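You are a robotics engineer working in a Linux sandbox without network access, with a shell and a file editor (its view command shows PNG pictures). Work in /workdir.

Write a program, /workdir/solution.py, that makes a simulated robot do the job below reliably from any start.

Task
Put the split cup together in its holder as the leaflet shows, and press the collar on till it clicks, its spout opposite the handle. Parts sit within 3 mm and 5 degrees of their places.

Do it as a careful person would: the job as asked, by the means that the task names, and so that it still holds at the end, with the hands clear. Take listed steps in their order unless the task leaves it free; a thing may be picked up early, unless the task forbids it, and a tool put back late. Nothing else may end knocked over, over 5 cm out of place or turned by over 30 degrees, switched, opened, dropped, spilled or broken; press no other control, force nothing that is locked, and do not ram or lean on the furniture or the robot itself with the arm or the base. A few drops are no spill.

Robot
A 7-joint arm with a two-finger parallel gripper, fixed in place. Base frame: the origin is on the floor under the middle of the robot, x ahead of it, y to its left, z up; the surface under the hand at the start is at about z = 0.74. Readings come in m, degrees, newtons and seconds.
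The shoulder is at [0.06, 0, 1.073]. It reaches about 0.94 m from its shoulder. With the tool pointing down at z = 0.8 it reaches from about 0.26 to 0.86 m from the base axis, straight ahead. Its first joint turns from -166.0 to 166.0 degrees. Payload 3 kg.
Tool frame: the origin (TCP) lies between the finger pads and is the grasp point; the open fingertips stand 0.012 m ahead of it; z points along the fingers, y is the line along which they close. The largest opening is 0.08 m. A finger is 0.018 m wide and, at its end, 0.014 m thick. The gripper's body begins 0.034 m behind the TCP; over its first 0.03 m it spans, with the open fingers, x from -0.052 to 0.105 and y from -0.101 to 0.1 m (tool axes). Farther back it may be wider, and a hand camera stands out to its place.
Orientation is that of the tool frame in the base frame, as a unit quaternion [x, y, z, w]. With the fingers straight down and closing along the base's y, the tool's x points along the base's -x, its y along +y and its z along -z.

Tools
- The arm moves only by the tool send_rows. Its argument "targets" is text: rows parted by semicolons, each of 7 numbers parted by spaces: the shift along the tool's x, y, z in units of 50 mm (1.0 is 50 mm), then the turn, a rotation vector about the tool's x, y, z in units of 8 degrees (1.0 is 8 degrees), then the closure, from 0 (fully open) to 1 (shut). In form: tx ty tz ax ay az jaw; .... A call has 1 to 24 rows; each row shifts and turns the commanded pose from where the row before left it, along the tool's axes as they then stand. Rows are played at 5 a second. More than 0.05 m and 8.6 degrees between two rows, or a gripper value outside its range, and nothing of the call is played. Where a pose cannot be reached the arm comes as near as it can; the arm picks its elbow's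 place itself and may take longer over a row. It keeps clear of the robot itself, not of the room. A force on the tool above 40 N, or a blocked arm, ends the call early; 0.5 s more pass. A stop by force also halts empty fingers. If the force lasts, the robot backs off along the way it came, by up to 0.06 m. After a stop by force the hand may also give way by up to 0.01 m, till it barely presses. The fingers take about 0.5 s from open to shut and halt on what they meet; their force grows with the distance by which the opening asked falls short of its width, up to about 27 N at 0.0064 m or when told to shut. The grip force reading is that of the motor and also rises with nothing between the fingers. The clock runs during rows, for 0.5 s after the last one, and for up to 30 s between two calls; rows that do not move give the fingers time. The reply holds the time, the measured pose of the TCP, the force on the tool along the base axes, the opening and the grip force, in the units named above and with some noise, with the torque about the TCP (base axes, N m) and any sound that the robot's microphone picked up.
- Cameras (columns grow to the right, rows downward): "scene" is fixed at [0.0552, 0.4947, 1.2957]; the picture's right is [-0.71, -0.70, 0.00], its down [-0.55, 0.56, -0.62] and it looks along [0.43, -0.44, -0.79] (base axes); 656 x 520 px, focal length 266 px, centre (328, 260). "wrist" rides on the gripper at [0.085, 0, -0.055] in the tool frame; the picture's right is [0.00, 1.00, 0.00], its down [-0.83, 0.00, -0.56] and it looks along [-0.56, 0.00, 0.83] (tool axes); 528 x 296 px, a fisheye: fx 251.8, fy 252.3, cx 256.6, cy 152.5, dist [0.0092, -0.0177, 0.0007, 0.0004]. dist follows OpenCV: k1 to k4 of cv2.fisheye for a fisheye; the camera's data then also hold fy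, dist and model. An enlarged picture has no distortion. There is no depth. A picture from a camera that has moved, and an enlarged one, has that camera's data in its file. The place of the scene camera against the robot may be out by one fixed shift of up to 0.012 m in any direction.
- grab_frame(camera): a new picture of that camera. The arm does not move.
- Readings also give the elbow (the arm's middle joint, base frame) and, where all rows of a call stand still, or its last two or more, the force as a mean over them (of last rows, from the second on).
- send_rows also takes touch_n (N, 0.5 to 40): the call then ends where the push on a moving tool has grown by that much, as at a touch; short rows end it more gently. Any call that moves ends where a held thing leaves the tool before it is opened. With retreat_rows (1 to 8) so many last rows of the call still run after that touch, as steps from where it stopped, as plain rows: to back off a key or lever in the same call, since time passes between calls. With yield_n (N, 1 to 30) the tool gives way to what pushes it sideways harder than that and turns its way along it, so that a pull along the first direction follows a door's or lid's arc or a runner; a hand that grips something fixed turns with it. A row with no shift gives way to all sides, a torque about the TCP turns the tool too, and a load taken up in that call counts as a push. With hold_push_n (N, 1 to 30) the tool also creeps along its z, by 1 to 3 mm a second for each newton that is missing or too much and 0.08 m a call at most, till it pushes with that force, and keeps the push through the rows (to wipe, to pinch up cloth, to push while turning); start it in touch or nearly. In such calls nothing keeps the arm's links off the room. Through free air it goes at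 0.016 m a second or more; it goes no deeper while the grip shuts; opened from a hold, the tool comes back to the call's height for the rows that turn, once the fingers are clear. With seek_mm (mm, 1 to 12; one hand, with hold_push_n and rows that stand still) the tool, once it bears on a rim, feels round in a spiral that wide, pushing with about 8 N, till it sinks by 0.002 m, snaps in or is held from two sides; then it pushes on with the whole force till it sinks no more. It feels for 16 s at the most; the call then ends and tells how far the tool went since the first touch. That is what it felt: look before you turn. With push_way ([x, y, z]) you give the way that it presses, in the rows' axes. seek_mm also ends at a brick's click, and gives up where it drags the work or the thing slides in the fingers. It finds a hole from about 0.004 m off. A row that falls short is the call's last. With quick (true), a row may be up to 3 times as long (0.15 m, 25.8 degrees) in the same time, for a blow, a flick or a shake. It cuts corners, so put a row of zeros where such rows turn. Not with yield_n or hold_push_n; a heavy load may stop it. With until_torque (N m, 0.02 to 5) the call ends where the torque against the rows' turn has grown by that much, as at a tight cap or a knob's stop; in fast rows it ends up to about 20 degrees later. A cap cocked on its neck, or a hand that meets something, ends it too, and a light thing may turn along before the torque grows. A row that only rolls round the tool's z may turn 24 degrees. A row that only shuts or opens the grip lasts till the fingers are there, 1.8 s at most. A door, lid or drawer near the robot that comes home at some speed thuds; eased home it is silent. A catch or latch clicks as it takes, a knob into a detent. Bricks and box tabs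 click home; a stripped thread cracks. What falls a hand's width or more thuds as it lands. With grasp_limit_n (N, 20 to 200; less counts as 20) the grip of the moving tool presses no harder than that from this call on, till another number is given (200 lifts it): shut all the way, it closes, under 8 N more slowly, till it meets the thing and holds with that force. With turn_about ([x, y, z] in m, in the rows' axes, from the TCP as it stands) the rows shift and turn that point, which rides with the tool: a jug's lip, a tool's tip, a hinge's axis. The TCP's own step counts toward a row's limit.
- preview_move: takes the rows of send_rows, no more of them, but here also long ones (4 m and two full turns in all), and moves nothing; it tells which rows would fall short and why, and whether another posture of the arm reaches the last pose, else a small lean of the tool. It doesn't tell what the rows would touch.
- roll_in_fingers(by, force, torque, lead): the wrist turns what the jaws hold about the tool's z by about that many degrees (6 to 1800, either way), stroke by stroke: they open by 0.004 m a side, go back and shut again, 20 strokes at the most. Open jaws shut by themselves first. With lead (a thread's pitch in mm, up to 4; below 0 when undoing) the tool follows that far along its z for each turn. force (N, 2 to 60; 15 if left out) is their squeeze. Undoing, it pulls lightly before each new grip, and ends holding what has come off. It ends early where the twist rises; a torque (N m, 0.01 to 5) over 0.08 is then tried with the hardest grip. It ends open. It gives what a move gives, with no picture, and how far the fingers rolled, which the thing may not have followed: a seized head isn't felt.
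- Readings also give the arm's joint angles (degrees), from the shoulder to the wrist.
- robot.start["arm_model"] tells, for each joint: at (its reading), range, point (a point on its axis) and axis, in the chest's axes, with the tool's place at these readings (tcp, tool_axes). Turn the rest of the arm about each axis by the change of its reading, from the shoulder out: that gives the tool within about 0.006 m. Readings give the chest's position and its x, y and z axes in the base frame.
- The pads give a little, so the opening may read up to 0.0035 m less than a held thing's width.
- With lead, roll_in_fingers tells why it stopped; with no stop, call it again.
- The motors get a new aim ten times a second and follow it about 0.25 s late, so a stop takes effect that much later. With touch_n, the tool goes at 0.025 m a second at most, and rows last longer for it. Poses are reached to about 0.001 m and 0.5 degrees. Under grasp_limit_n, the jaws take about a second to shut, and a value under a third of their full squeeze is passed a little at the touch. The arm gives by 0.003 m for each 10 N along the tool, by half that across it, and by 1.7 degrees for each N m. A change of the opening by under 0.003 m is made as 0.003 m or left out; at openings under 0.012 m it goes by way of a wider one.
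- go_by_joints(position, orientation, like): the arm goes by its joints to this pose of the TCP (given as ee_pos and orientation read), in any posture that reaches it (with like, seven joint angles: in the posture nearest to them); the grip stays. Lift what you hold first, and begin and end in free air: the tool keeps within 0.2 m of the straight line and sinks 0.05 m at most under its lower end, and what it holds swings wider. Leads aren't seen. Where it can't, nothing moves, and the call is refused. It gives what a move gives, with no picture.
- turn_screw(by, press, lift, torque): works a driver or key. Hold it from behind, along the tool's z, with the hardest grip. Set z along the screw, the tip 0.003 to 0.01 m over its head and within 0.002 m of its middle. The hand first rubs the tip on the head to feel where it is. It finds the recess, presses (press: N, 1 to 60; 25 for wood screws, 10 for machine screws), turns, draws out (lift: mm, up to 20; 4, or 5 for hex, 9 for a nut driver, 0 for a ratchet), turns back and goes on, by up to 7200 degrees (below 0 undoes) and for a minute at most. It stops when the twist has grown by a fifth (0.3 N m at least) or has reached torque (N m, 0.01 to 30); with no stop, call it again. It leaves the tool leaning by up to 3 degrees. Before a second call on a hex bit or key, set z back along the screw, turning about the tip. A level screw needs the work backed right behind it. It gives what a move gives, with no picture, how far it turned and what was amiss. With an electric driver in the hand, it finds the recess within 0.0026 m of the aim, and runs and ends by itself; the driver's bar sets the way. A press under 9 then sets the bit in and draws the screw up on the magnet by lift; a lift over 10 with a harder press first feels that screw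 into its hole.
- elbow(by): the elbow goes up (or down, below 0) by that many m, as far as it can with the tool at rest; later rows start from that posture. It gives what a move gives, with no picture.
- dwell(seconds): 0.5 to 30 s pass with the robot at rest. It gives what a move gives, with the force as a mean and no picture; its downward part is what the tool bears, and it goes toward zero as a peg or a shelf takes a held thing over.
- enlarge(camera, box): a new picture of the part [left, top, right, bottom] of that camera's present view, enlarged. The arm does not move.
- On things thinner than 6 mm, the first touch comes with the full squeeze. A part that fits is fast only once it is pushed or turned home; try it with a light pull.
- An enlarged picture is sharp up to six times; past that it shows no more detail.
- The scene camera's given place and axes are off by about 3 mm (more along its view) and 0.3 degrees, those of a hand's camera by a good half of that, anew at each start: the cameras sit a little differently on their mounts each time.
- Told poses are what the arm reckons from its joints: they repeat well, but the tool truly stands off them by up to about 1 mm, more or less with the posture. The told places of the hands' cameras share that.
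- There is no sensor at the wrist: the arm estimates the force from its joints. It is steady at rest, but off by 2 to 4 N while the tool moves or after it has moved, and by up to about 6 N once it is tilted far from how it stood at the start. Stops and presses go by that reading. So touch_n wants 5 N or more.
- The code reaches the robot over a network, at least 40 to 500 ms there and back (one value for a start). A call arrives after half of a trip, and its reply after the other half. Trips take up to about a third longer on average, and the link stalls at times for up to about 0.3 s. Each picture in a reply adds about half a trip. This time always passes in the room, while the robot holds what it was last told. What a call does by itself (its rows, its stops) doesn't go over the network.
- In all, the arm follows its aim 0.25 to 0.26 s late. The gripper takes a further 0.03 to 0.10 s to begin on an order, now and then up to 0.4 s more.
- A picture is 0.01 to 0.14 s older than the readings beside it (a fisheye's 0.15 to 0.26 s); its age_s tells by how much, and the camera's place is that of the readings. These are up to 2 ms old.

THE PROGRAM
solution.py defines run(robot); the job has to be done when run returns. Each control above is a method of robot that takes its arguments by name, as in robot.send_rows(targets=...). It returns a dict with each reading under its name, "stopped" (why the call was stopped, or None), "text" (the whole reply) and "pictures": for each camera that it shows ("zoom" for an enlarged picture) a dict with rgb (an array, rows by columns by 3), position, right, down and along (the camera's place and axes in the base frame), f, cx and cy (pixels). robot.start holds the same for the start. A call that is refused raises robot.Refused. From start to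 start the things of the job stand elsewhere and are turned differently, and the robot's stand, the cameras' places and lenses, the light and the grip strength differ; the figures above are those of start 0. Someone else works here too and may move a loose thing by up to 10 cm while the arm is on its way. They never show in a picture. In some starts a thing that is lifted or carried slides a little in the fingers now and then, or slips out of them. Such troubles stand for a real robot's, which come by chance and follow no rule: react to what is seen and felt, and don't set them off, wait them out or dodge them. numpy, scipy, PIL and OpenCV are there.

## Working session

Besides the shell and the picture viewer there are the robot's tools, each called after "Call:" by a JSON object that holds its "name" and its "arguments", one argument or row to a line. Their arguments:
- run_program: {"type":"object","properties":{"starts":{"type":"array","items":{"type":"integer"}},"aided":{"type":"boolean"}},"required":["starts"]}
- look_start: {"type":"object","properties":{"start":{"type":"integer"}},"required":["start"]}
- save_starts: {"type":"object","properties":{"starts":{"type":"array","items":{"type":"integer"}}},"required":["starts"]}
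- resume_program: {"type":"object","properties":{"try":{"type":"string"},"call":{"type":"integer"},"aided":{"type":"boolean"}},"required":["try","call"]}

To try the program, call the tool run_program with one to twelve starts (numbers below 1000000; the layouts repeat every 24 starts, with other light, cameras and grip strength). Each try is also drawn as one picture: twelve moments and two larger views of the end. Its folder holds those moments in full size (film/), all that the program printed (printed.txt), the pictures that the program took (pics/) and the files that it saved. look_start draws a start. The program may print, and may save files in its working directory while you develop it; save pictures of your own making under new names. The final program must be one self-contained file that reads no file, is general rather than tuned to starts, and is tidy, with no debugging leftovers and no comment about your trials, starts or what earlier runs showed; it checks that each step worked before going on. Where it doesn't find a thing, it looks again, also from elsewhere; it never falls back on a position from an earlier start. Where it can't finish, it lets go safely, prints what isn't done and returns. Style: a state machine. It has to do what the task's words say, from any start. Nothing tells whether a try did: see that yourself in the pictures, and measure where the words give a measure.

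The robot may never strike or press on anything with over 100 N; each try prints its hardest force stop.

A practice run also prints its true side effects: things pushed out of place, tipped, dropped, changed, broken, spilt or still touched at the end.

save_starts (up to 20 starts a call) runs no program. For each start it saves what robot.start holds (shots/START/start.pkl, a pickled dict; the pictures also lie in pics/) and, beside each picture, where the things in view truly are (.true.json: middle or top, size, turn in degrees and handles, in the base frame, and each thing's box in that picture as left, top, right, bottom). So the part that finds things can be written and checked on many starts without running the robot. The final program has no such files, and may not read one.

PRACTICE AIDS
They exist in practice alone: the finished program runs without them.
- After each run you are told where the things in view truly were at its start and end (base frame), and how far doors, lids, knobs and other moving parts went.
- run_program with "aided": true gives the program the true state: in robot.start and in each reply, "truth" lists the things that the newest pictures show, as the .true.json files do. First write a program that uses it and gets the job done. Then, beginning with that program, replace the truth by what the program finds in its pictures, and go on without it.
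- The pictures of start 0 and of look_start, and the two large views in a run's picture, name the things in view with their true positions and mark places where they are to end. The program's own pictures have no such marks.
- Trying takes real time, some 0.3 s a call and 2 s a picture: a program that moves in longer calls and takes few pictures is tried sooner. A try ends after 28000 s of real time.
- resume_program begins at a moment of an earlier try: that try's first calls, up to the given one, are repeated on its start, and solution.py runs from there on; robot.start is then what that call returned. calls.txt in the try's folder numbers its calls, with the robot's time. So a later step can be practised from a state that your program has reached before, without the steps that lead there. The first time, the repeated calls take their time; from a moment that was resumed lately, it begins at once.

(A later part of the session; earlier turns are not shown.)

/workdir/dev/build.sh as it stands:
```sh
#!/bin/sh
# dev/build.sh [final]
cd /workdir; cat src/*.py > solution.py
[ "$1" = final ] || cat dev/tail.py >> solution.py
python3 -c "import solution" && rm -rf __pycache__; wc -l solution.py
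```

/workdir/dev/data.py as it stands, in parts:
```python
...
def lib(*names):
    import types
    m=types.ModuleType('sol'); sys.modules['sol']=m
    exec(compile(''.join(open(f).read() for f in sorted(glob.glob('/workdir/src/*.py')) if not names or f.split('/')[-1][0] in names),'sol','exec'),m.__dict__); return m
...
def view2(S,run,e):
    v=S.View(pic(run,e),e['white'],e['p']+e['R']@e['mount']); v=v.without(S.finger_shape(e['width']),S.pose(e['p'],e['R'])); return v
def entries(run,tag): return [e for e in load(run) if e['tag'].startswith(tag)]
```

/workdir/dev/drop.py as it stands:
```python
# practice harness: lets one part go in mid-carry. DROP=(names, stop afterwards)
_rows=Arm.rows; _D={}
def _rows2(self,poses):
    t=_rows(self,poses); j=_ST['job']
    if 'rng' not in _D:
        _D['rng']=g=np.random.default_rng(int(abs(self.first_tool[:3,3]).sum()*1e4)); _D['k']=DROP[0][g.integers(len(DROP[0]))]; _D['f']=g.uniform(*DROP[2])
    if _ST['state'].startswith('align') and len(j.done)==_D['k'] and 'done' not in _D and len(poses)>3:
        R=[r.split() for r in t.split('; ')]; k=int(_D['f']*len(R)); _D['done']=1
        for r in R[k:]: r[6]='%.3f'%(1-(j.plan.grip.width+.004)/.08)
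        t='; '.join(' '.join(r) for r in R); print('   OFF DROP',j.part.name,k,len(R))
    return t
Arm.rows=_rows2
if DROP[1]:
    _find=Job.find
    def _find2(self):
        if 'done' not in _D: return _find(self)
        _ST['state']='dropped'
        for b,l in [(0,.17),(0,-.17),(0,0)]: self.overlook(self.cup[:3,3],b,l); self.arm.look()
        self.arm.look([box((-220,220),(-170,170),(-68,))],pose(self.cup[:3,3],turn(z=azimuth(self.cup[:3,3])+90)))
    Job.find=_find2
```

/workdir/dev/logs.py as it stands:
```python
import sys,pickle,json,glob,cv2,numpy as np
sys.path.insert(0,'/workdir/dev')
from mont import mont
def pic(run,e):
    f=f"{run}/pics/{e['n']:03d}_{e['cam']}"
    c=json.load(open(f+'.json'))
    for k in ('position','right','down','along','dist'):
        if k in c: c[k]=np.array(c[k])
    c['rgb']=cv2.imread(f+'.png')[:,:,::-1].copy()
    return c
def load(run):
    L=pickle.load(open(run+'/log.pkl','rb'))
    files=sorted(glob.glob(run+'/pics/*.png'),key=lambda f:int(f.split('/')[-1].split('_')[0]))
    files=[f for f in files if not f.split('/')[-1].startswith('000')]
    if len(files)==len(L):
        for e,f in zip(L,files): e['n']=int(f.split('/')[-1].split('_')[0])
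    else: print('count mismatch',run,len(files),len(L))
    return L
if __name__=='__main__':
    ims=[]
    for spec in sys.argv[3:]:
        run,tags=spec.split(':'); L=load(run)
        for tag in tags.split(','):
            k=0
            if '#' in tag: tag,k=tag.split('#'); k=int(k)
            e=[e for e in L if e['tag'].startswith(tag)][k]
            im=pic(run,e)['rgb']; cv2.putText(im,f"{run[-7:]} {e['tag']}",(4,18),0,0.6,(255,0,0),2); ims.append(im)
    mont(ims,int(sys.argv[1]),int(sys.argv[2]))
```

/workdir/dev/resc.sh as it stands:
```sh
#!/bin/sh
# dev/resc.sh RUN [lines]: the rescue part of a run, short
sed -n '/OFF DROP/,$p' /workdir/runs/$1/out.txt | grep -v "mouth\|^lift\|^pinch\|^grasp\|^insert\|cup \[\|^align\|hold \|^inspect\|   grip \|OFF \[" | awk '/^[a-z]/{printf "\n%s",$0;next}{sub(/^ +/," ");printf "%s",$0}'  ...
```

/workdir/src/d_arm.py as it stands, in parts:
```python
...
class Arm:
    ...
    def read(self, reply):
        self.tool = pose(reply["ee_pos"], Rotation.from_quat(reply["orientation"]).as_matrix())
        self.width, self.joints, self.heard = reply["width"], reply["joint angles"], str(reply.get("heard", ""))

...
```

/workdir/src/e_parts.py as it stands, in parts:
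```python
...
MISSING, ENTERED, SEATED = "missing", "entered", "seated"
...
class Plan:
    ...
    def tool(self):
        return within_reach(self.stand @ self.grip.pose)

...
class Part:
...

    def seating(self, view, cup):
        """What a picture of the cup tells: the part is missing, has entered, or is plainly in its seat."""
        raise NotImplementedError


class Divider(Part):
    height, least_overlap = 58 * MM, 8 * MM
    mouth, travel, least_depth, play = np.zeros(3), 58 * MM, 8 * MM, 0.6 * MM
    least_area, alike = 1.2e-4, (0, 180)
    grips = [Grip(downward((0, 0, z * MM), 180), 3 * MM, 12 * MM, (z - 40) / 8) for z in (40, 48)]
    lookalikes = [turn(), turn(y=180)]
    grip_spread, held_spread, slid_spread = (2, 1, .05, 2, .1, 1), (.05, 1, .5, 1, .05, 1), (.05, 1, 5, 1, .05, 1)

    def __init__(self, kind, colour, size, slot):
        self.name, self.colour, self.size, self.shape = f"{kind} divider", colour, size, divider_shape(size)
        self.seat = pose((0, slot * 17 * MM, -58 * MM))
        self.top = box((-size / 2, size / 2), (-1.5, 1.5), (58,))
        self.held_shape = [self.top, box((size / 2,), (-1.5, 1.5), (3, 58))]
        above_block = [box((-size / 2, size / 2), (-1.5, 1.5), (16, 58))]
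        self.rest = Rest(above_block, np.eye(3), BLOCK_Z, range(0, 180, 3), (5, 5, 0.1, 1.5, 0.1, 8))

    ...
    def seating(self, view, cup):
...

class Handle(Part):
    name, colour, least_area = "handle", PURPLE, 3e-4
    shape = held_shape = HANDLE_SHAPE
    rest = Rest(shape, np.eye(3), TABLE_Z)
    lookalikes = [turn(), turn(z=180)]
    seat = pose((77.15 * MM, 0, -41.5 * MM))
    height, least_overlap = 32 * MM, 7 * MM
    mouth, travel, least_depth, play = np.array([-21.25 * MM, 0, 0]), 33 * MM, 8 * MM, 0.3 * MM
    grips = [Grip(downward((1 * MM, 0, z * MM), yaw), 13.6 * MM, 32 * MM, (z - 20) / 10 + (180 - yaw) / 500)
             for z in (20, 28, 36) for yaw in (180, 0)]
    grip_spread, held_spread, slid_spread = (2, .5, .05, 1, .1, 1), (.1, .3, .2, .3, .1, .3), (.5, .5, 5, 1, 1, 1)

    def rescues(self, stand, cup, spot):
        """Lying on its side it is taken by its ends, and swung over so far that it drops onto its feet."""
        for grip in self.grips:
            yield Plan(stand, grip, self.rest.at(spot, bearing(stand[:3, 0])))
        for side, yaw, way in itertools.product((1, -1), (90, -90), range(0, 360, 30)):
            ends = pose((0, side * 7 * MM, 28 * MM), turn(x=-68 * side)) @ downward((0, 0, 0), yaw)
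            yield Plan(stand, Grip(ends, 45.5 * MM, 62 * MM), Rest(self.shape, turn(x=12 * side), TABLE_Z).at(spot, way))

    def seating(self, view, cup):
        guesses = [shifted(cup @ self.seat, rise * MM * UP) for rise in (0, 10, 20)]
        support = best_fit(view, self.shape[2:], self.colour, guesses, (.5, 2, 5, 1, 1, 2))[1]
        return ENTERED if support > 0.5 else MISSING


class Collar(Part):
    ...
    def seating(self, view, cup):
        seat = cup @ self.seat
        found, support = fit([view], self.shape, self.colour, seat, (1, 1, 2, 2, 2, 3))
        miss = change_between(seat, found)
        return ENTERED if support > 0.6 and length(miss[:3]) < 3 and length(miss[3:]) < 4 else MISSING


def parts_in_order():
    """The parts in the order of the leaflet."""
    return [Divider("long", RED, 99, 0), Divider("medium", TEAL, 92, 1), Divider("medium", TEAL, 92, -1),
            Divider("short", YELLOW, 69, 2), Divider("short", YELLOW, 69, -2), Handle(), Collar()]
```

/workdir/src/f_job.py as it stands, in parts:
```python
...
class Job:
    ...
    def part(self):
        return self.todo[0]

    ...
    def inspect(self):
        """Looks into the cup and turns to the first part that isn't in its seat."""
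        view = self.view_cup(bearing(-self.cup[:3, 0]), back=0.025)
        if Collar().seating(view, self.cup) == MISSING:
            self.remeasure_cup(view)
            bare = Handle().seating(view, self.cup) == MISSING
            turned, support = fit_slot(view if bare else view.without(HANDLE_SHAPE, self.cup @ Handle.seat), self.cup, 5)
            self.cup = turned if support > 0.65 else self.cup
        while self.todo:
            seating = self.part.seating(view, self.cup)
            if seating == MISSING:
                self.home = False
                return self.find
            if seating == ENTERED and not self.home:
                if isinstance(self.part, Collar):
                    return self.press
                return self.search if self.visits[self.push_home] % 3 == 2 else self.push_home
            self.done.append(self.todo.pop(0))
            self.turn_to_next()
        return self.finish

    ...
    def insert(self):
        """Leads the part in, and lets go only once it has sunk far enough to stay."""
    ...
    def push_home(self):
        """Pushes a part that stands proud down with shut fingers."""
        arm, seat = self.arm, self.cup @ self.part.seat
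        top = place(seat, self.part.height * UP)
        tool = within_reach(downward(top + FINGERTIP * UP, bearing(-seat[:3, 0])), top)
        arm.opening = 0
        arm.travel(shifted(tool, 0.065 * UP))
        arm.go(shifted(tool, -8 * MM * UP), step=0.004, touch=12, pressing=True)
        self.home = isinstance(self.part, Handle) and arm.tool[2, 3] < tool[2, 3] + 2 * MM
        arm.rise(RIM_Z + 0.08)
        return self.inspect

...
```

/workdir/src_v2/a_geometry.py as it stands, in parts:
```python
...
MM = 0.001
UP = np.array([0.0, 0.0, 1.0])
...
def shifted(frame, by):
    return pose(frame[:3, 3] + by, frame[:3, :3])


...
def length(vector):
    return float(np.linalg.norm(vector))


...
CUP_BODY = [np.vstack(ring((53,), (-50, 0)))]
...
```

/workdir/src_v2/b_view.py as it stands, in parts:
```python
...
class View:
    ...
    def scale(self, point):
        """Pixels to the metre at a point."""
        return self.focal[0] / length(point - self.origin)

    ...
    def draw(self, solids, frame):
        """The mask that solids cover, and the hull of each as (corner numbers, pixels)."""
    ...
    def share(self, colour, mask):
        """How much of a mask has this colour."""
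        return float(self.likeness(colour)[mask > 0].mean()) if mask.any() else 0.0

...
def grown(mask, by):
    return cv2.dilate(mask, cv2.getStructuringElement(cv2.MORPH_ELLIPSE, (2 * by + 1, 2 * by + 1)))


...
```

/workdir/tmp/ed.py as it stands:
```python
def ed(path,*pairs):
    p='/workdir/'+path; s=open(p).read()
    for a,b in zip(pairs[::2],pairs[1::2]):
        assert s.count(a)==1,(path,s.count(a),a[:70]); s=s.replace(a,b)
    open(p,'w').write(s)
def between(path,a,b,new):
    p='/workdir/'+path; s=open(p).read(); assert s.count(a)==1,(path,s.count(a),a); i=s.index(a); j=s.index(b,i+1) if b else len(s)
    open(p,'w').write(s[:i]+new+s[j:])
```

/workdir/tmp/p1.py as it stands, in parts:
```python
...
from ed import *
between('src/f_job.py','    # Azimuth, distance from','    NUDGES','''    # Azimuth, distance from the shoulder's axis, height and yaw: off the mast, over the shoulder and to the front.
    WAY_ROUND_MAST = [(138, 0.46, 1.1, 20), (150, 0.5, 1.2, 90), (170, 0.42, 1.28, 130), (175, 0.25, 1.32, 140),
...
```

```bash
cd /workdir; python3 - <<'E'
import sys; sys.path.insert(0,'tmp')
from ed import *
between('src/e_parts.py','''    def seating(self, view, cup):
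        millimetre''','''class Handle''','''    def seating(self, view, cup):
        millimetre, seat = view.scale(cup[:3, 3]) * MM, cup @ self.seat

        def covered(frame):
            return grown(view.draw(self.shape, frame)[0], round(1.5 * millimetre))

        def colour_on_and_beside(rise, where):
            frame = shifted(seat, rise * MM * UP)
            top = view.draw([self.top], frame)[0]
            band = grown(top, round(5 * millimetre)) > covered(frame)
            return view.share(self.colour, top * where), view.share(self.colour, band * where)

        beyond_seat = covered(seat) == 0
        if max(np.subtract(*colour_on_and_beside(rise, beyond_seat)) for rise in range(4, 52, 2)) > 0.5:
            return ENTERED
        on, beside = colour_on_and_beside(0, view.draw(CUP_BODY, cup)[0])
        return SEATED if on > 0.25 and beside < 0.12 else MISSING


''')
E
cat > tmp/s6.py <<'E'
import sys,re; sys.path.insert(0,'dev')
from data import *
S=lib(); MM=S.MM
import textwrap
def get(f,*rep):
    src=open(f).read(); a=src.index('    def seating',src.index('class Divider')); b=src.index('class Handle'); t=src[a:b]
    for x,y in zip(rep[::2],rep[1::2]): assert x in t; t=t.replace(x,y)
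    ns=dict(S.__dict__); exec(textwrap.dedent(t),ns); return ns['seating']
old=get('src_v1/e_parts.py')
new=get('src/e_parts.py','        if max(np.sub','        return max((np.subtract(*colour_on_and_beside(rise, beyond_seat)),rise) for rise in range(4, 52, 2)),colour_on_and_beside(0, view.draw(CUP_BODY, cup)[0])\n        if max(np.sub')
R=[]
for run in sorted(glob.glob(sys.argv[1])):
    if '041' in run: continue
    try: L=entries(run,'inspect')
    except Exception: continue
    for e in L:
        if 'divider' not in e['tag'] or 'cup' not in e: continue
        v=view2(S,run,e); 
        for p in S.parts_in_order()[:5]:
            if p.name!=e['tag'][8:]: continue
            o=old(p,v,e['cup']); (pr,rise),(on,be)=new(p,v,e['cup']); R.append((run[5:],e['n'],p.name,round(p.seat[1,3]*1000),o,round(pr,2),rise,round(on,2),round(be,2)))
pickle.dump(R,open('tmp/seat%s.pkl'%sys.argv[2],'wb'))
E
(python3 tmp/s6.py 'runs/0[23][4-9]_*' 1 >/dev/null & python3 tmp/s6.py 'runs/04*' 2 > /dev/null; wait); python3 - <<'E'
import pickle,numpy as np
R=pickle.load(open('tmp/seat1.pkl','rb'))+pickle.load(open('tmp/seat2.pkl','rb'))
for c in ('seated','missing','entered'):
    X=[r for r in R if r[4]==c]; print(c,len(X),'proud',np.percentile([r[5] for r in X],[0,50,95,99,100]),'on',np.percentile([r[7] for r in X],[0,1,5,50,95,100]),'beside',np.percentile([r[8] for r in X],[50,99,100]))
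for r in R:
    if r[4]=='entered' or r[5]>.35 or (r[4]=='seated' and r[7]<.5): print(*r)
E
```

```text
seated 789 proud [-0.08    0.      0.      0.0012  0.05  ] on [0.46 0.6  0.71 0.92 1.   1.  ] beside [0.   0.01 0.1 ]
missing 496 proud [-0.55  0.    0.75  0.92  0.99] on [0.   0.   0.   0.   0.49 1.  ] beside [0.   0.6  0.88]
entered 47 proud [0.22 0.4  0.98 0.98 0.98] on [0.03   0.0484 0.091  0.66   0.99   1.    ] beside [0.04   0.8156 0.88  ]
024_start36 78 medium divider -17 missing 0.56 6 0.0 0.0
024_start38 48 long divider 0 seated 0.0 50 0.46 0.0
024_start43 79 medium divider 17 entered 0.34 40 1.0 0.88
025_start108 78 medium divider -17 missing 0.47 34 0.0 0.0
034_start12 78 medium divider -17 missing 0.52 38 0.0 0.0
034_start14 72 medium divider 17 missing 0.44 4 0.48 0.51
034_start18 147 short divider -34 missing 0.49 14 0.0 0.0
034_start6 39 long divider 0 missing 0.79 8 0.0 0.0
034_start9 66 medium divider -17 missing 0.91 12 0.0 0.02
035_start12 81 medium divider -17 missing 0.47 32 0.0 0.0
036_start122 76 medium divider -17 missing 0.47 40 0.0 0.0
036_start124 94 medium divider 17 missing 0.99 4 0.0 0.03
036_start124 94 medium divider -17 missing 0.75 4 0.0 0.02
036_start124 122 medium divider 17 entered 0.97 4 0.88 0.02
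036_start124 122 medium divider -17 missing 0.91 4 0.0 0.02
036_start124 128 medium divider 17 entered 0.98 4 0.99 0.02
036_start124 128 medium divider -17 missing 0.92 4 0.0 0.02
036_start124 134 medium divider 17 entered 0.98 4 0.99 0.02
036_start124 134 medium divider -17 missing 0.84 4 0.0 0.02
036_start124 140 medium divider 17 entered 0.98 4 0.98 0.02
036_start124 140 medium divider -17 missing 0.92 4 0.0 0.02
036_start124 146 medium divider 17 entered 0.98 4 0.94 0.02
036_start124 146 medium divider -17 missing 0.91 4 0.0 0.02
036_start124 151 medium divider 17 entered 0.96 4 0.93 0.02
036_start124 151 medium divider -17 missing 0.83 4 0.0 0.01
036_start124 157 medium divider 17 entered 0.98 4 0.96 0.02
036_start124 157 medium divider -17 missing 0.84 4 0.0 0.01
036_start124 163 medium divider 17 entered 0.98 4 0.98 0.02
036_start124 163 medium divider -17 missing 0.92 4 0.0 0.01
036_start124 169 medium divider 17 entered 0.93 4 0.91 0.02
036_start124 169 medium divider -17 missing 0.74 4 0.0 0.01
036_start124 174 medium divider 17 entered 0.98 4 0.94 0.02
036_start124 174 medium divider -17 missing 0.96 4 0.0 0.02
036_start124 180 medium divider 17 entered 0.97 4 0.97 0.02
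036_start124 180 medium divider -17 missing 0.88 4 0.0 0.02
036_start124 185 medium divider 17 entered 0.98 4 0.95 0.02
036_start124 185 medium divider -17 missing 0.67 4 0.0 0.02
036_start124 191 medium divider 17 entered 0.98 4 0.94 0.02
036_start124 191 medium divider -17 missing 0.93 4 0.0 0.02
036_start124 197 medium divider 17 entered 0.97 4 0.99 0.02
036_start124 197 medium divider -17 missing 0.87 4 0.0 0.02
036_start124 202 medium divider 17 entered 0.83 4 0.89 0.02
036_start124 202 medium divider -17 missing 0.88 4 0.0 0.02
036_start132 78 medium divider -17 missing 0.54 10 0.0 0.0
037_start144 80 medium divider -17 missing 0.48 20 0.0 0.0
039_start12 78 medium divider -17 missing 0.59 38 0.0 0.0
039_start6 39 long divider 0 missing 0.67 8 0.0 0.0
039_start7 153 short divider 34 entered 0.22 32 0.91 0.03
039_start9 66 medium divider -17 missing 0.9 4 0.0 0.02
040_start1 75 medium divider -17 missing 0.74 4 0.0 0.01
040_start1 105 medium divider -17 missing 0.77 4 0.0 0.01
040_start1 165 short divider -34 entered 0.37 4 0.64 0.04
040_start1 171 short divider -34 entered 0.45 4 0.62 0.04
040_start1 176 short divider -34 entered 0.42 4 0.66 0.04
040_start12 81 medium divider -17 missing 0.49 40 0.0 0.0
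040_start14 68 medium divider 17 missing 0.48 4 0.43 0.46
040_start2 68 medium divider -17 missing 0.85 10 0.0 0.01
040_start2 99 medium divider -17 missing 0.83 16 0.0 0.02
040_start6 39 long divider 0 missing 0.77 4 0.0 0.01
042_start1 68 medium divider -17 missing 0.58 4 0.0 0.01
042_start10 258 long divider 0 entered 0.4 48 0.03 0.47
042_start10 263 long divider 0 entered 0.37 50 0.07 0.46
042_start12 78 medium divider -17 missing 0.45 8 0.0 0.0
042_start13 202 medium divider 17 entered 0.6 4 0.53 0.4
042_start13 202 medium divider -17 missing 0.36 10 0.62 0.62
042_start14 70 medium divider 17 missing 0.5 4 0.39 0.44
042_start8 145 short divider 34 missing 0.45 4 0.07 0.13
042_start8 590 short divider 34 entered 0.4 30 0.07 0.67
042_start8 595 short divider 34 entered 0.32 22 0.33 0.62
042_start8 600 short divider 34 entered 0.34 24 0.21 0.7
042_start8 605 short divider 34 entered 0.35 24 0.2 0.7
042_start8 611 short divider 34 entered 0.34 22 0.26 0.7
042_start8 616 short divider 34 entered 0.36 22 0.27 0.71
042_start8 621 short divider 34 entered 0.33 26 0.18 0.71
042_start8 626 short divider 34 entered 0.33 26 0.16 0.7
042_start8 631 short divider 34 entered 0.32 24 0.28 0.68
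042_start8 636 short divider 34 entered 0.36 22 0.28 0.73
042_start8 641 short divider 34 entered 0.35 24 0.21 0.74
042_start8 646 short divider 34 entered 0.34 24 0.27 0.72
042_start8 651 short divider 34 entered 0.32 24 0.28 0.7
042_start8 656 short divider 34 entered 0.34 24 0.18 0.72
042_start8 662 short divider 34 entered 0.34 22 0.37 0.71
042_start8 667 short divider 34 entered 0.35 26 0.14 0.72
043_start6 38 long divider 0 missing 0.76 8 0.0 0.0
044_start1 68 medium divider -17 missing 0.75 6 0.0 0.01
044_start8 139 short divider 34 entered 0.29 18 0.64 0.43
044_start8 145 short divider 34 entered 0.3 20 0.67 0.47
044_start8 151 short divider 34 entered 0.29 20 0.64 0.43
044_start9 66 medium divider -17 missing 0.9 12 0.0 0.03
045_start1 70 medium divider -17 missing 0.75 4 0.0 0.01
045_start1 111 medium divider -17 entered 0.48 4 0.92 0.01
045_start1 117 medium divider -17 entered 0.61 4 0.99 0.01
045_start1 123 medium divider -17 entered 0.73 4 0.99 0.01
045_start1 194 medium divider -17 entered 0.74 4 0.92 0.02
045_start1 199 medium divider -17 entered 0.51 4 0.97 0.01
```

```bash
cd /workdir; python3 - <<'E'
import sys; sys.path.insert(0,'tmp')
from ed import *
between('src/e_parts.py','''    def seating(self, view, cup):
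        millimetre''','''class Handle''','''    def seating(self, view, cup, felt=False):
        millimetre, inside = view.scale(cup[:3, 3]) * MM, view.draw(CUP_BODY, cup)[0]
        frames = [shifted(cup @ self.seat, rise * MM * UP) for rise in range(0, 50, 2)]
        tops = [view.draw([self.top], frame)[0] for frame in frames]
        bodies = [grown(view.draw(self.shape, frame)[0], round(1.5 * millimetre)) for frame in frames]
        bands = [inside * (grown(top, round(5 * millimetre)) > body) for top, body in zip(tops, bodies)]
        in_slot = [view.share(self.colour, top) > 0.25 and view.share(self.colour, band) < 0.12
                   for top, band in zip(tops, bands)]
        may_jut = max(view.share(self.colour, top > bodies[0]) for top in tops[2:]) > 0.15
        if in_slot[0] and (felt or not may_jut):
            return SEATED
        return ENTERED if any(in_slot) and not felt else MISSING


''')
ed('src/e_parts.py','''    def seating(self, view, cup):
        """What a picture of the cup tells: the part is missing, has entered, or is plainly in its seat."""''','''    def seating(self, view, cup, felt=False):
        """Whether the part is missing, has entered or is seated, by a picture and by whether it was felt to be home."""''',
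'''    def seating(self, view, cup):
        guesses''','''    def seating(self, view, cup, felt=False):
        guesses''','return ENTERED if support > 0.5 else MISSING','return MISSING if support < 0.5 else SEATED if felt else ENTERED',
'''    def seating(self, view, cup):
        seat''','''    def seating(self, view, cup, felt=False):
        seat''','''        return ENTERED if support > 0.6 and length(miss[:3]) < 3 and length(miss[3:]) < 4 else MISSING
''','''        in_place = support > 0.6 and length(miss[:3]) < 3 and length(miss[3:]) < 4
        return MISSING if not in_place else SEATED if felt else ENTERED
''')
ed('src/f_job.py','self.part.seating(view, self.cup)','self.part.seating(view, self.cup, self.home)','if seating == ENTERED and not self.home:','if seating == ENTERED:',
'self.home = isinstance(self.part, Handle) and arm.tool[2, 3]','self.home = arm.tool[2, 3]')
E
cat > tmp/s6.py <<'E'
import sys,re; sys.path.insert(0,'dev')
from data import *
S=lib(); MM=S.MM
import textwrap,collections
def get(f):
    src=open(f).read(); a=src.index('    def seating',src.index('class Divider')); b=src.index('class Handle'); t=src[a:b]
    ns=dict(S.__dict__); exec(textwrap.dedent(t),ns); return ns['seating']
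old=get('src_v1/e_parts.py'); C=collections.Counter(); seen=set()
for run in sorted(glob.glob(sys.argv[1])):
    if '041' in run: continue
    try: L=entries(run,'inspect')
    except Exception: continue
    for e in L:
        if 'divider' not in e['tag'] or 'cup' not in e: continue
        v=view2(S,run,e); 
        for p in S.parts_in_order()[:5]:
            if p.name!=e['tag'][8:]: continue
            o=old(p,v,e['cup']); n=p.seating(v,e['cup']); C[o,n]+=1
            if o!=n and (run,o,n) not in seen: seen.add((run,o,n)); print(run,e['n'],p.name,p.seat[1,3],o,n)
print(C)
E
(python3 tmp/s6.py 'runs/0[23][4-9]_*' > tmp/o1 & python3 tmp/s6.py 'runs/04*' > tmp/o2; wait); cat tmp/o1 tmp/o2 | grep -v mism; grep -h -A1 "^push_home" runs/0[234]*/out.txt | grep -B1 touch | grep -v "^--" | paste - - | awk '{print $2,$3,$(NF-3)}' | sort | uniq -c | sort -k2,2 -k4 | head -60 | awk '{printf "%s; ",$0}' | tr -s ' '
```

```text
Counter({('seated', 'seated'): 569, ('missing', 'missing'): 298, ('entered', 'entered'): 17})
runs/040_start0 137 long divider 0.0 missing entered
runs/042_start13 202 medium divider 0.017 entered missing
Counter({('seated', 'seated'): 220, ('missing', 'missing'): 197, ('entered', 'entered'): 29, ('missing', 'entered'): 1, ('entered', 'missing'): 1})
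 1 handle #214 -8.2]; 1 handle #229 -8.4]; 1 handle #155 -9.0]; 1 handle #161 -9.1]; 1 handle #163 -9.3]; 1 handle #267 -9.4]; 1 handle #205 -9.5]; 1 long divider -49.5]; 1 long divider -49.8]; 4 medium divider -7.6]; 7 medium divider -7.7]; 4 medium divider -7.8]; 1 medium divider -8.4]; 3 medium divider -8.5]; 1 short divider -10.7]; 1 short divider -10.9]; 2 short divider -58.4]; 1 short divider -63.1]; 1 short divider -63.2]; 2 short divider -63.3]; 8 short divider -63.4]; 3 short divider -63.5]; 1 short divider -63.6]; 
```

```bash
cd /workdir; dev/build.sh && (echo "DROP=([5,6],False,(0.05,0.95))"; cat dev/drop.py) >> solution.py
```

```text
1585 solution.py
```

Call:
{"name": "run_program", "arguments": {
  "starts": [0,1,2,3,5,6,7,9]
}}

```text
start 0: the program ran to its end; ended at 431 s after 271 calls; force stops 0; side effects: none; picture: runs/046_start0/film.png
truly, at the start (base frame, m): short divider middle [0.355, 0.499, 0.775], turned -53.0 degrees; medium divider middle [0.279, 0.44, 0.775], turned -53.0 degrees; long divider middle [0.381, 0.518, 0.775], turned -53.0 degrees; medium divider middle [0.33, 0.479, 0.775], turned -53.0 degrees; short divider middle [0.304, 0.46, 0.775], turned -53.0 degrees; slide-in handle middle [0.503, 0.245, 0.756], turned -30.0 degrees; spout collar middle [0.593, 0.287, 0.752], turned -47.0 degrees; split cup body middle [0.457, 0.373, 0.777], turned -45.0 degrees; slotted block middle [0.33, 0.479, 0.751], turned -53.0 degrees; split cup leaflet middle [0.648, 0.547, 0.873], turned -39.0 degrees; drip tray middle [0.182, 0.67, 0.747], turned -45.0 degrees; pouring strainer middle [0.058, 0.546, 0.757], turned -45.0 degrees
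truly, at the end (base frame, m): short divider middle [0.431, 0.353, 0.779], turned -45.0 degrees; medium divider middle [0.467, 0.388, 0.779], turned -45.0 degrees; long divider middle [0.454, 0.377, 0.779], turned -45.0 degrees; medium divider middle [0.443, 0.364, 0.779], turned -45.0 degrees; short divider middle [0.479, 0.4, 0.779], turned -45.0 degrees; slide-in handle middle [0.509, 0.322, 0.782], turned -45.0 degrees; spout collar middle [0.452, 0.379, 0.812], turned -45.0 degrees; split cup body middle [0.457, 0.374, 0.777], turned -45.0 degrees; slotted block middle [0.33, 0.48, 0.751], turned -53.0 degrees; split cup leaflet middle [0.648, 0.547, 0.873], turned -39.0 degrees
Done: the dividers and the handle are in their seats, and the collar has clicked. END t431 calls 271

start 1: the program ran to its end; ended at 522 s after 299 calls; force stops 0; side effects: none; picture: runs/046_start1/film.png
truly, at the start (base frame, m): short divider middle [0.018, 0.774, 0.775], turned -9.0 degrees; medium divider middle [0.003, 0.679, 0.775], turned -9.0 degrees; long divider middle [0.023, 0.805, 0.775], turned -9.0 degrees; medium divider middle [0.013, 0.742, 0.775], turned -9.0 degrees; short divider middle [0.008, 0.711, 0.775], turned -9.0 degrees; slide-in handle middle [0.329, 0.603, 0.756], turned 172.0 degrees; spout collar middle [0.383, 0.771, 0.752], turned -176.0 degrees; pouring strainer middle [-0.195, 0.627, 0.757], turned 0.0 degrees
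truly, at the end (base frame, m): short divider middle [0.207, 0.754, 0.779], turned 2.0 degrees; medium divider middle [0.205, 0.805, 0.779], turned 2.0 degrees; long divider middle [0.206, 0.788, 0.779], turned 2.0 degrees; medium divider middle [0.206, 0.77, 0.779], turned 2.0 degrees; short divider middle [0.204, 0.822, 0.779], turned 2.0 degrees; slide-in handle middle [0.282, 0.79, 0.782], turned 2.0 degrees; spout collar middle [0.201, 0.787, 0.812], turned 2.0 degrees; split cup body middle [0.209, 0.788, 0.777], turned 2.0 degrees; split cup leaflet middle [0.215, 1.03, 0.873], turned 15.0 degrees; slotted block middle [0.014, 0.748, 0.751], turned -9.0 degrees
Done: the dividers and the handle are in their seats, and the collar has clicked. END t522 calls 299

start 2: the program ran to its end; ended at 482 s after 297 calls; force stops 0; side effects: none; picture: runs/046_start2/film.png
truly, at the start (base frame, m): short divider middle [0.521, 0.583, 0.775], turned -17.0 degrees; medium divider middle [0.492, 0.491, 0.775], turned -17.0 degrees; long divider middle [0.53, 0.613, 0.775], turned -17.0 degrees; medium divider middle [0.511, 0.552, 0.775], turned -17.0 degrees; short divider middle [0.502, 0.522, 0.775], turned -17.0 degrees; slide-in handle middle [0.617, 0.28, 0.756], turned 173.0 degrees; spout collar middle [0.788, 0.325, 0.752], turned -160.0 degrees; split cup body middle [0.669, 0.444, 0.777], turned -45.0 degrees; slotted block middle [0.511, 0.552, 0.751], turned -17.0 degrees
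truly, at the end (base frame, m): short divider middle [0.691, 0.47, 0.779], turned 134.0 degrees; medium divider middle [0.678, 0.459, 0.779], turned 135.0 degrees; long divider middle [0.666, 0.447, 0.779], turned 134.0 degrees; medium divider middle [0.654, 0.435, 0.779], turned 134.0 degrees; short divider middle [0.642, 0.423, 0.779], turned 135.0 degrees; slide-in handle middle [0.633, 0.361, 0.756], turned 133.0 degrees; spout collar middle [0.788, 0.325, 0.752], turned -160.0 degrees; split cup body middle [0.669, 0.444, 0.777], turned -46.0 degrees; slotted block middle [0.511, 0.552, 0.751], turned -17.0 degrees; split cup leaflet middle [0.852, 0.645, 0.873], turned -62.0 degrees
Not done: handle, collar END t482 calls 297

start 3: the program ran to its end; ended at 496 s after 297 calls; force stops 0; side effects: none; picture: runs/046_start3/film.png
truly, at the start (base frame, m): short divider middle [0.44, 0.585, 0.775], turned -22.0 degrees; medium divider middle [0.403, 0.497, 0.775], turned -22.0 degrees; long divider middle [0.452, 0.615, 0.775], turned -22.0 degrees; medium divider middle [0.428, 0.556, 0.775], turned -22.0 degrees; short divider middle [0.415, 0.526, 0.775], turned -22.0 degrees; slide-in handle middle [0.516, 0.192, 0.756], turned -122.0 degrees; spout collar middle [0.707, 0.307, 0.752], turned -117.0 degrees
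truly, at the end (base frame, m): short divider middle [0.585, 0.435, 0.779], turned 136.0 degrees; medium divider middle [0.572, 0.423, 0.779], turned 136.0 degrees; long divider middle [0.561, 0.411, 0.779], turned 136.0 degrees; medium divider middle [0.549, 0.399, 0.779], turned 136.0 degrees; short divider middle [0.537, 0.387, 0.779], turned -44.0 degrees; slide-in handle middle [0.616, 0.358, 0.782], turned -44.0 degrees; spout collar middle [0.558, 0.414, 0.812], turned -43.0 degrees; split cup body middle [0.564, 0.408, 0.777], turned -44.0 degrees; split cup leaflet middle [0.713, 0.599, 0.873], turned -41.0 degrees; slotted block middle [0.425, 0.558, 0.751], turned -24.0 degrees
Done: the dividers and the handle are in their seats, and the collar has clicked. END t496 calls 297

start 5: the program ran to its end; ended at 753 s after 555 calls; force stops 0; side effects: none; picture: runs/046_start5/film.png
truly, at the start (base frame, m): short divider middle [0.003, 0.524, 0.775], turned 0.0 degrees; medium divider middle [0.003, 0.428, 0.775], turned 0.0 degrees; long divider middle [0.004, 0.556, 0.775], turned 0.0 degrees; medium divider middle [0.003, 0.492, 0.775], turned 0.0 degrees; short divider middle [0.003, 0.46, 0.775], turned 0.0 degrees; slide-in handle middle [0.198, 0.479, 0.756], turned 177.0 degrees; spout collar middle [0.36, 0.595, 0.752], turned 44.0 degrees; split cup body middle [0.159, 0.587, 0.777], turned 0.0 degrees
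truly, at the end (base frame, m): short divider middle [0.172, 0.616, 0.779], turned 149.0 degrees; medium divider middle [0.145, 0.573, 0.779], turned -31.0 degrees; long divider middle [0.154, 0.587, 0.779], turned 149.0 degrees; medium divider middle [0.163, 0.602, 0.779], turned 149.0 degrees; short divider middle [0.136, 0.559, 0.779], turned -32.0 degrees; slide-in handle middle [0.141, 0.493, 0.756], turned -165.0 degrees; spout collar middle [0.36, 0.595, 0.752], turned 44.0 degrees; split cup body middle [0.158, 0.585, 0.777], turned -31.0 degrees; slotted block middle [0.003, 0.492, 0.751], turned 0.0 degrees; split cup leaflet middle [0.158, 0.872, 0.873], turned -9.0 degrees; drip tray middle [-0.245, 0.602, 0.747], turned 0.0 degrees; pouring strainer middle [-0.245, 0.427, 0.757], turned 0.0 degrees
Not done: handle, collar END t752 calls 555

start 6: the program ran to its end; ended at 688 s after 448 calls; force stops 0; side effects: none; picture: runs/046_start6/film.png
truly, at the start (base frame, m): short divider middle [0.499, 0.544, 0.775], turned -38.0 degrees; medium divider middle [0.44, 0.469, 0.775], turned -38.0 degrees; long divider middle [0.519, 0.569, 0.775], turned -38.0 degrees; medium divider middle [0.479, 0.519, 0.775], turned -38.0 degrees; short divider middle [0.459, 0.494, 0.775], turned -38.0 degrees; slide-in handle middle [0.738, 0.199, 0.756], turned -117.0 degrees; spout collar middle [0.801, 0.318, 0.752], turned -158.0 degrees
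truly, at the end (base frame, m): short divider middle [0.642, 0.424, 0.779], turned 135.0 degrees; medium divider middle [0.678, 0.459, 0.779], turned 135.0 degrees; long divider middle [0.666, 0.447, 0.779], turned 135.0 degrees; medium divider middle [0.654, 0.435, 0.779], turned 135.0 degrees; short divider middle [0.69, 0.471, 0.779], turned 135.0 degrees; slide-in handle middle [0.732, 0.293, 0.757], turned -68.0 degrees; spout collar middle [0.801, 0.318, 0.752], turned -158.0 degrees; slotted block middle [0.479, 0.518, 0.751], turned -38.0 degrees; split cup body middle [0.669, 0.444, 0.777], turned -45.0 degrees
Not done: handle, collar END t688 calls 448

start 7: the program ran to its end; ended at 342 s after 209 calls; force stops 0; side effects: none; picture: runs/046_start7/film.png
truly, at the start (base frame, m): short divider middle [0.466, 0.462, 0.775], turned -80.0 degrees; medium divider middle [0.372, 0.445, 0.775], turned -80.0 degrees; long divider middle [0.498, 0.468, 0.775], turned -80.0 degrees; medium divider middle [0.435, 0.457, 0.775], turned -80.0 degrees; short divider middle [0.403, 0.451, 0.775], turned -80.0 degrees; slide-in handle middle [0.419, 0.151, 0.756], turned -106.0 degrees; spout collar middle [0.586, 0.122, 0.752], turned 61.0 degrees; split cup body middle [0.528, 0.302, 0.777], turned -45.0 degrees
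truly, at the end (base frame, m): short divider middle [0.501, 0.281, 0.779], turned -45.0 degrees; medium divider middle [0.537, 0.317, 0.779], turned -45.0 degrees; long divider middle [0.525, 0.306, 0.779], turned -45.0 degrees; medium divider middle [0.513, 0.293, 0.779], turned -45.0 degrees; short divider middle [0.549, 0.33, 0.779], turned -45.0 degrees; slide-in handle middle [0.579, 0.251, 0.782], turned -45.0 degrees; spout collar middle [0.522, 0.308, 0.812], turned -45.0 degrees; split cup body middle [0.528, 0.303, 0.777], turned -45.0 degrees; slotted block middle [0.435, 0.457, 0.751], turned -80.0 degrees; split cup leaflet middle [0.713, 0.512, 0.873], turned -54.0 degrees
Done: the dividers and the handle are in their seats, and the collar has clicked. END t342 calls 209

start 9: the program ran to its end; ended at 853 s after 414 calls; force stops 0; side effects: none; picture: runs/046_start9/film.png
truly, at the start (base frame, m): short divider middle [0.549, 0.558, 0.775], turned -80.0 degrees; medium divider middle [0.454, 0.542, 0.775], turned -80.0 degrees; long divider middle [0.58, 0.564, 0.775], turned -80.0 degrees; medium divider middle [0.517, 0.553, 0.775], turned -80.0 degrees; short divider middle [0.486, 0.547, 0.775], turned -80.0 degrees; slide-in handle middle [0.495, 0.366, 0.756], turned 91.0 degrees; spout collar middle [0.663, 0.202, 0.752], turned -26.0 degrees; pouring strainer middle [0.235, 0.581, 0.757], turned -45.0 degrees; slotted block middle [0.517, 0.553, 0.751], turned -80.0 degrees; drip tray middle [0.359, 0.705, 0.747], turned -45.0 degrees
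truly, at the end (base frame, m): short divider middle [0.608, 0.386, 0.779], turned -43.0 degrees; medium divider middle [0.644, 0.423, 0.779], turned -43.0 degrees; long divider middle [0.631, 0.411, 0.779], turned -43.0 degrees; medium divider middle [0.62, 0.399, 0.779], turned -43.0 degrees; short divider middle [0.655, 0.435, 0.779], turned -44.0 degrees; slide-in handle middle [0.574, 0.293, 0.748], turned -136.0 degrees; spout collar middle [0.663, 0.202, 0.752], turned -26.0 degrees; split cup body middle [0.634, 0.408, 0.777], turned -43.0 degrees; slotted block middle [0.518, 0.553, 0.751], turned -80.0 degrees; split cup leaflet middle [0.83, 0.575, 0.873], turned -35.0 degrees
Not done: handle, collar END t853 calls 414
```

```bash
cd /workdir; python3 dev/sum.py 046 0; for s in 2 6; do dev/resc.sh 046_start$s 22 | cut -c1-220; done
```

```text
0 OK t431  han:faglR.f?faglAR.f?faglABf?faglAI.
1 OK t522  med:faglAI.faglAR.f?ZVbf?ZVSCUlAI. han:faglR.f?faglAR.f?faglAI.H.
2 FAIL Not done: handle, collar t482  han:fagbfaglAR.f?fagbfagbfagbfagbfagbfagbfagbfagbfagbfagbfagbfagbfagbX
3 OK t496  sho:faglAI.faglAR.f?ZD?ZVSCUlAI. han:faglAR.f?ZVS?faglAI.
5 FAIL Not done: handle, collar t752  han:fagbfaglAR.f?ZVbf?ZVbf?ZVbf?ZVbf?ZVbf?ZVbf?ZVbf?ZVbf?ZVbf?ZVbf?ZVbf?ZVbf?ZVbf?ZVbX
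6 FAIL Not done: handle, collar t688  han:faglAR.f?f?f?f?f?f?f?f?f?f?f?f?f?f?f?X
7 OK t342  col:faglAR.f?faglAI.P.
9 FAIL Not done: handle, collar t853  han:faglAR.f?ZVbf?ZVbf?ZVbf?ZVbf?ZVbf?ZVbf?ZVbf?ZVbf?ZVbf?ZVbf?ZVbf?ZVbf?ZVbf?ZVbf?ZVbX
 OFF DROP handle 5 24 HEARD thud [1.5, 2.2, 0.8]
recover handle #155 t235
search handle #159 t243 sight t0 n90 [567, 343, 756] 170 0.95
find handle #167 t255 sight t0 n90 [633, 362, 756] 134 0.87
approach handle #169 t258 sight t0 n90 [633, 362, 756] 133 0.92 touch [-0.8, 0.4, -21.3] [-1, -0.3, 2.7]
back_off handle #173 t267
find handle #176 t270 sight t0 n90 [633, 361, 756] 133 0.85
approach handle #179 t274 sight t0 n90 [632, 362, 756] 133 0.9 touch [-1.4, 0.7, -12.1] [-2.9, -1, 4.5]
back_off handle #183 t284
find handle #186 t287 sight t0 n90 [632, 361, 756] 133 0.88
approach handle #189 t291 sight t0 n90 [633, 361, 756] 133 0.97 touch [1.7, -0.1, -18.3] [0, -0.8, 2.9]
back_off handle #193 t302
find handle #196 t305 sight t0 n90 [633, 362, 756] 133 0.89
approach handle #199 t309 sight t0 n90 [633, 361, 756] 133 0.98 touch [0.1, -0.5, -11.5] [1, -0.9, 0]
back_off handle #203 t319
find handle #206 t322 sight t0 n90 [633, 362, 756] 133 0.9
approach handle #209 t327 sight t0 n90 [632, 362, 756] 133 0.92 touch [-0.5, 0.4, -20.4] [-0.3, -0.1, 1]
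back_off handle #213 t337
find handle #216 t340 sight t0 n90 [632, 361, 756] 133 0.91
approach handle #219 t344 sight t0 n90 [633, 362, 756] 133 0.9 touch [-1.8, 0.5, -27.7] [0.7, 0.4, 0.6]
back_off handle #223 t354
find handle #226 t357 sight t0 n90 [632, 361, 756] 134 0.85

 OFF DROP handle 5 12 HEARD thud [0.5, -0.1, 0.1]
recover handle #156 t234
find handle #159 t236 Q [2.4, 57, 48.3, 75.2, -43.2, 66.5, -80.6]
search handle #159 t236 Q [2.4, 57, 48.3, 75.2, -43.2, 66.5, -80.6] sight t0 n90 [738, 199, 757] -117 0.97
find handle #167 t249 Q [-13.5, -16.3, 48.7, 138.2, 15.5, 53.8, -11.5]
search handle #179 t268
find handle #187 t279 Q [-17.6, -17.8, 52.7, 138.4, 17.8, 53.7, -13.6]
search handle #199 t298
find handle #207 t310 Q [-21.4, -19.6, 56.2, 138.3, 20.1, 54.4, -15.4]
search handle #219 t330 Q [-22.8, 34.1, 45.3, 88.6, -25.1, 68.2, 14.3]
find handle #227 t342 Q [-24.5, -20.7, 59, 138, 22, 55, -16.7]
search handle #240 t367
search handle #260 t398
search handle #280 t429
search handle #300 t460
search handle #320 t490
search handle #340 t521
search handle #360 t552
search handle #380 t583
search handle #400 t614
search handle #420 t646
search handle #440 t677
```

```bash
cd /workdir; for s in 5 9; do dev/resc.sh 046_start$s 20 | cut -c1-220; done
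```

```text
 OFF DROP handle 3 24 HEARD thud [-1.1, 1.4, 0.8]
recover handle #162 t247 Q [19.4, 48.5, 60.2, 110, -52.9, 55.1, -74.5]
find handle #165 t250 Q [17.1, 42.5, 65.6, 117.7, -49.6, 53.9, -70.4]
search handle #165 t250 Q [17.1, 42.5, 65.6, 117.7, -49.6, 53.9, -70.4] sight t180 n90 [142, 493, 756] -166 0.88
size_up handle #174 t270 plan [0, 7, 28] w 0.0455 tilt 81 goal [245, 427, 742]
salvage handle #185 t270 touch [85.1, -25.8, -33.9] [2.1, 2.5, 0.4] touch [91.3, -20, -59.7] [1.4, 2.4, 2.1]
back_off handle #190 t286
search handle #193 t289 sight t180 n90 [142, 493, 756] -165 0.91
size_up handle #202 t305 plan [0, 7, 28] w 0.0455 tilt 81 goal [245, 427, 742]
salvage handle #213 t305 touch [84.2, -26.2, -33.1] [2.8, 1, 0.5] touch [89.7, -20.5, -59.8] [2, 2, 3.9]
back_off handle #218 t322
search handle #221 t326 sight t180 n90 [142, 493, 756] -165 0.9
size_up handle #230 t341 plan [0, 7, 28] w 0.0455 tilt 81 goal [245, 427, 742]
salvage handle #241 t341 touch [86.1, -27.3, -34.1] [1.8, 1.6, 1.7] touch [91.8, -20.7, -59.3] [1.9, 0.9, -1.4]
back_off handle #246 t358
search handle #248 t360 sight t180 n90 [142, 493, 756] -165 0.92
size_up handle #257 t376 plan [0, 7, 28] w 0.0455 tilt 81 goal [245, 427, 742]
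salvage handle #268 t376 touch [81.5, -26.8, -33.8] [1, 0.9, 2] touch [88.9, -21.1, -59.8] [1.4, 1.3, 2.6]
back_off handle #273 t393
search handle #276 t396 sight t180 n90 [141, 493, 756] -165 0.92

 OFF DROP handle 9 21
recover handle #143 t218
search handle #147 t226 sight t89 n2 [574, 293, 748] -136 0.96
size_up handle #155 t244 Q [-21.6, 30.7, 52.5, 116.9, -32.8, 48.1, -80.4] plan [0, 7, 28] w 0.0455 tilt 21 goal [448, 410, 742]
salvage handle #156 t244 Q [-21.6, 30.7, 52.5, 116.9, -32.8, 48.1, -80.4] touch [0.9, -0.4, -29.4] [-0.2, 1.8, 0.7]
back_off handle #161 t264
search handle #164 t267 sight t89 n2 [574, 293, 748] -136 0.96
size_up handle #173 t286 plan [0, 7, 28] w 0.0455 tilt 21 goal [448, 410, 742]
salvage handle #174 t286 touch [-0.3, 0.4, -29.1] [-0.5, 0.9, -0.5]
back_off handle #179 t306
search handle #182 t309 sight t90 n2 [574, 293, 747] -136 0.95
size_up handle #191 t328 plan [0, 7, 28] w 0.0455 tilt 22 goal [448, 410, 742]
salvage handle #192 t328 touch [0, 0.6, -28.9] [1.7, 3.6, -1]
back_off handle #197 t349
search handle #200 t352 sight t89 n2 [574, 293, 748] -136 0.95
size_up handle #209 t371 plan [0, 7, 28] w 0.0455 tilt 21 goal [448, 410, 742]
salvage handle #210 t371 touch [-0.1, -0.6, -28.8] [1.8, 2.6, -0.2]
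back_off handle #215 t392
search handle #218 t396 sight t90 n2 [574, 293, 748] -136 0.96
size_up handle #227 t414 plan [0, 7, 28] w 0.0455 tilt 22 goal [448, 410, 742]
```

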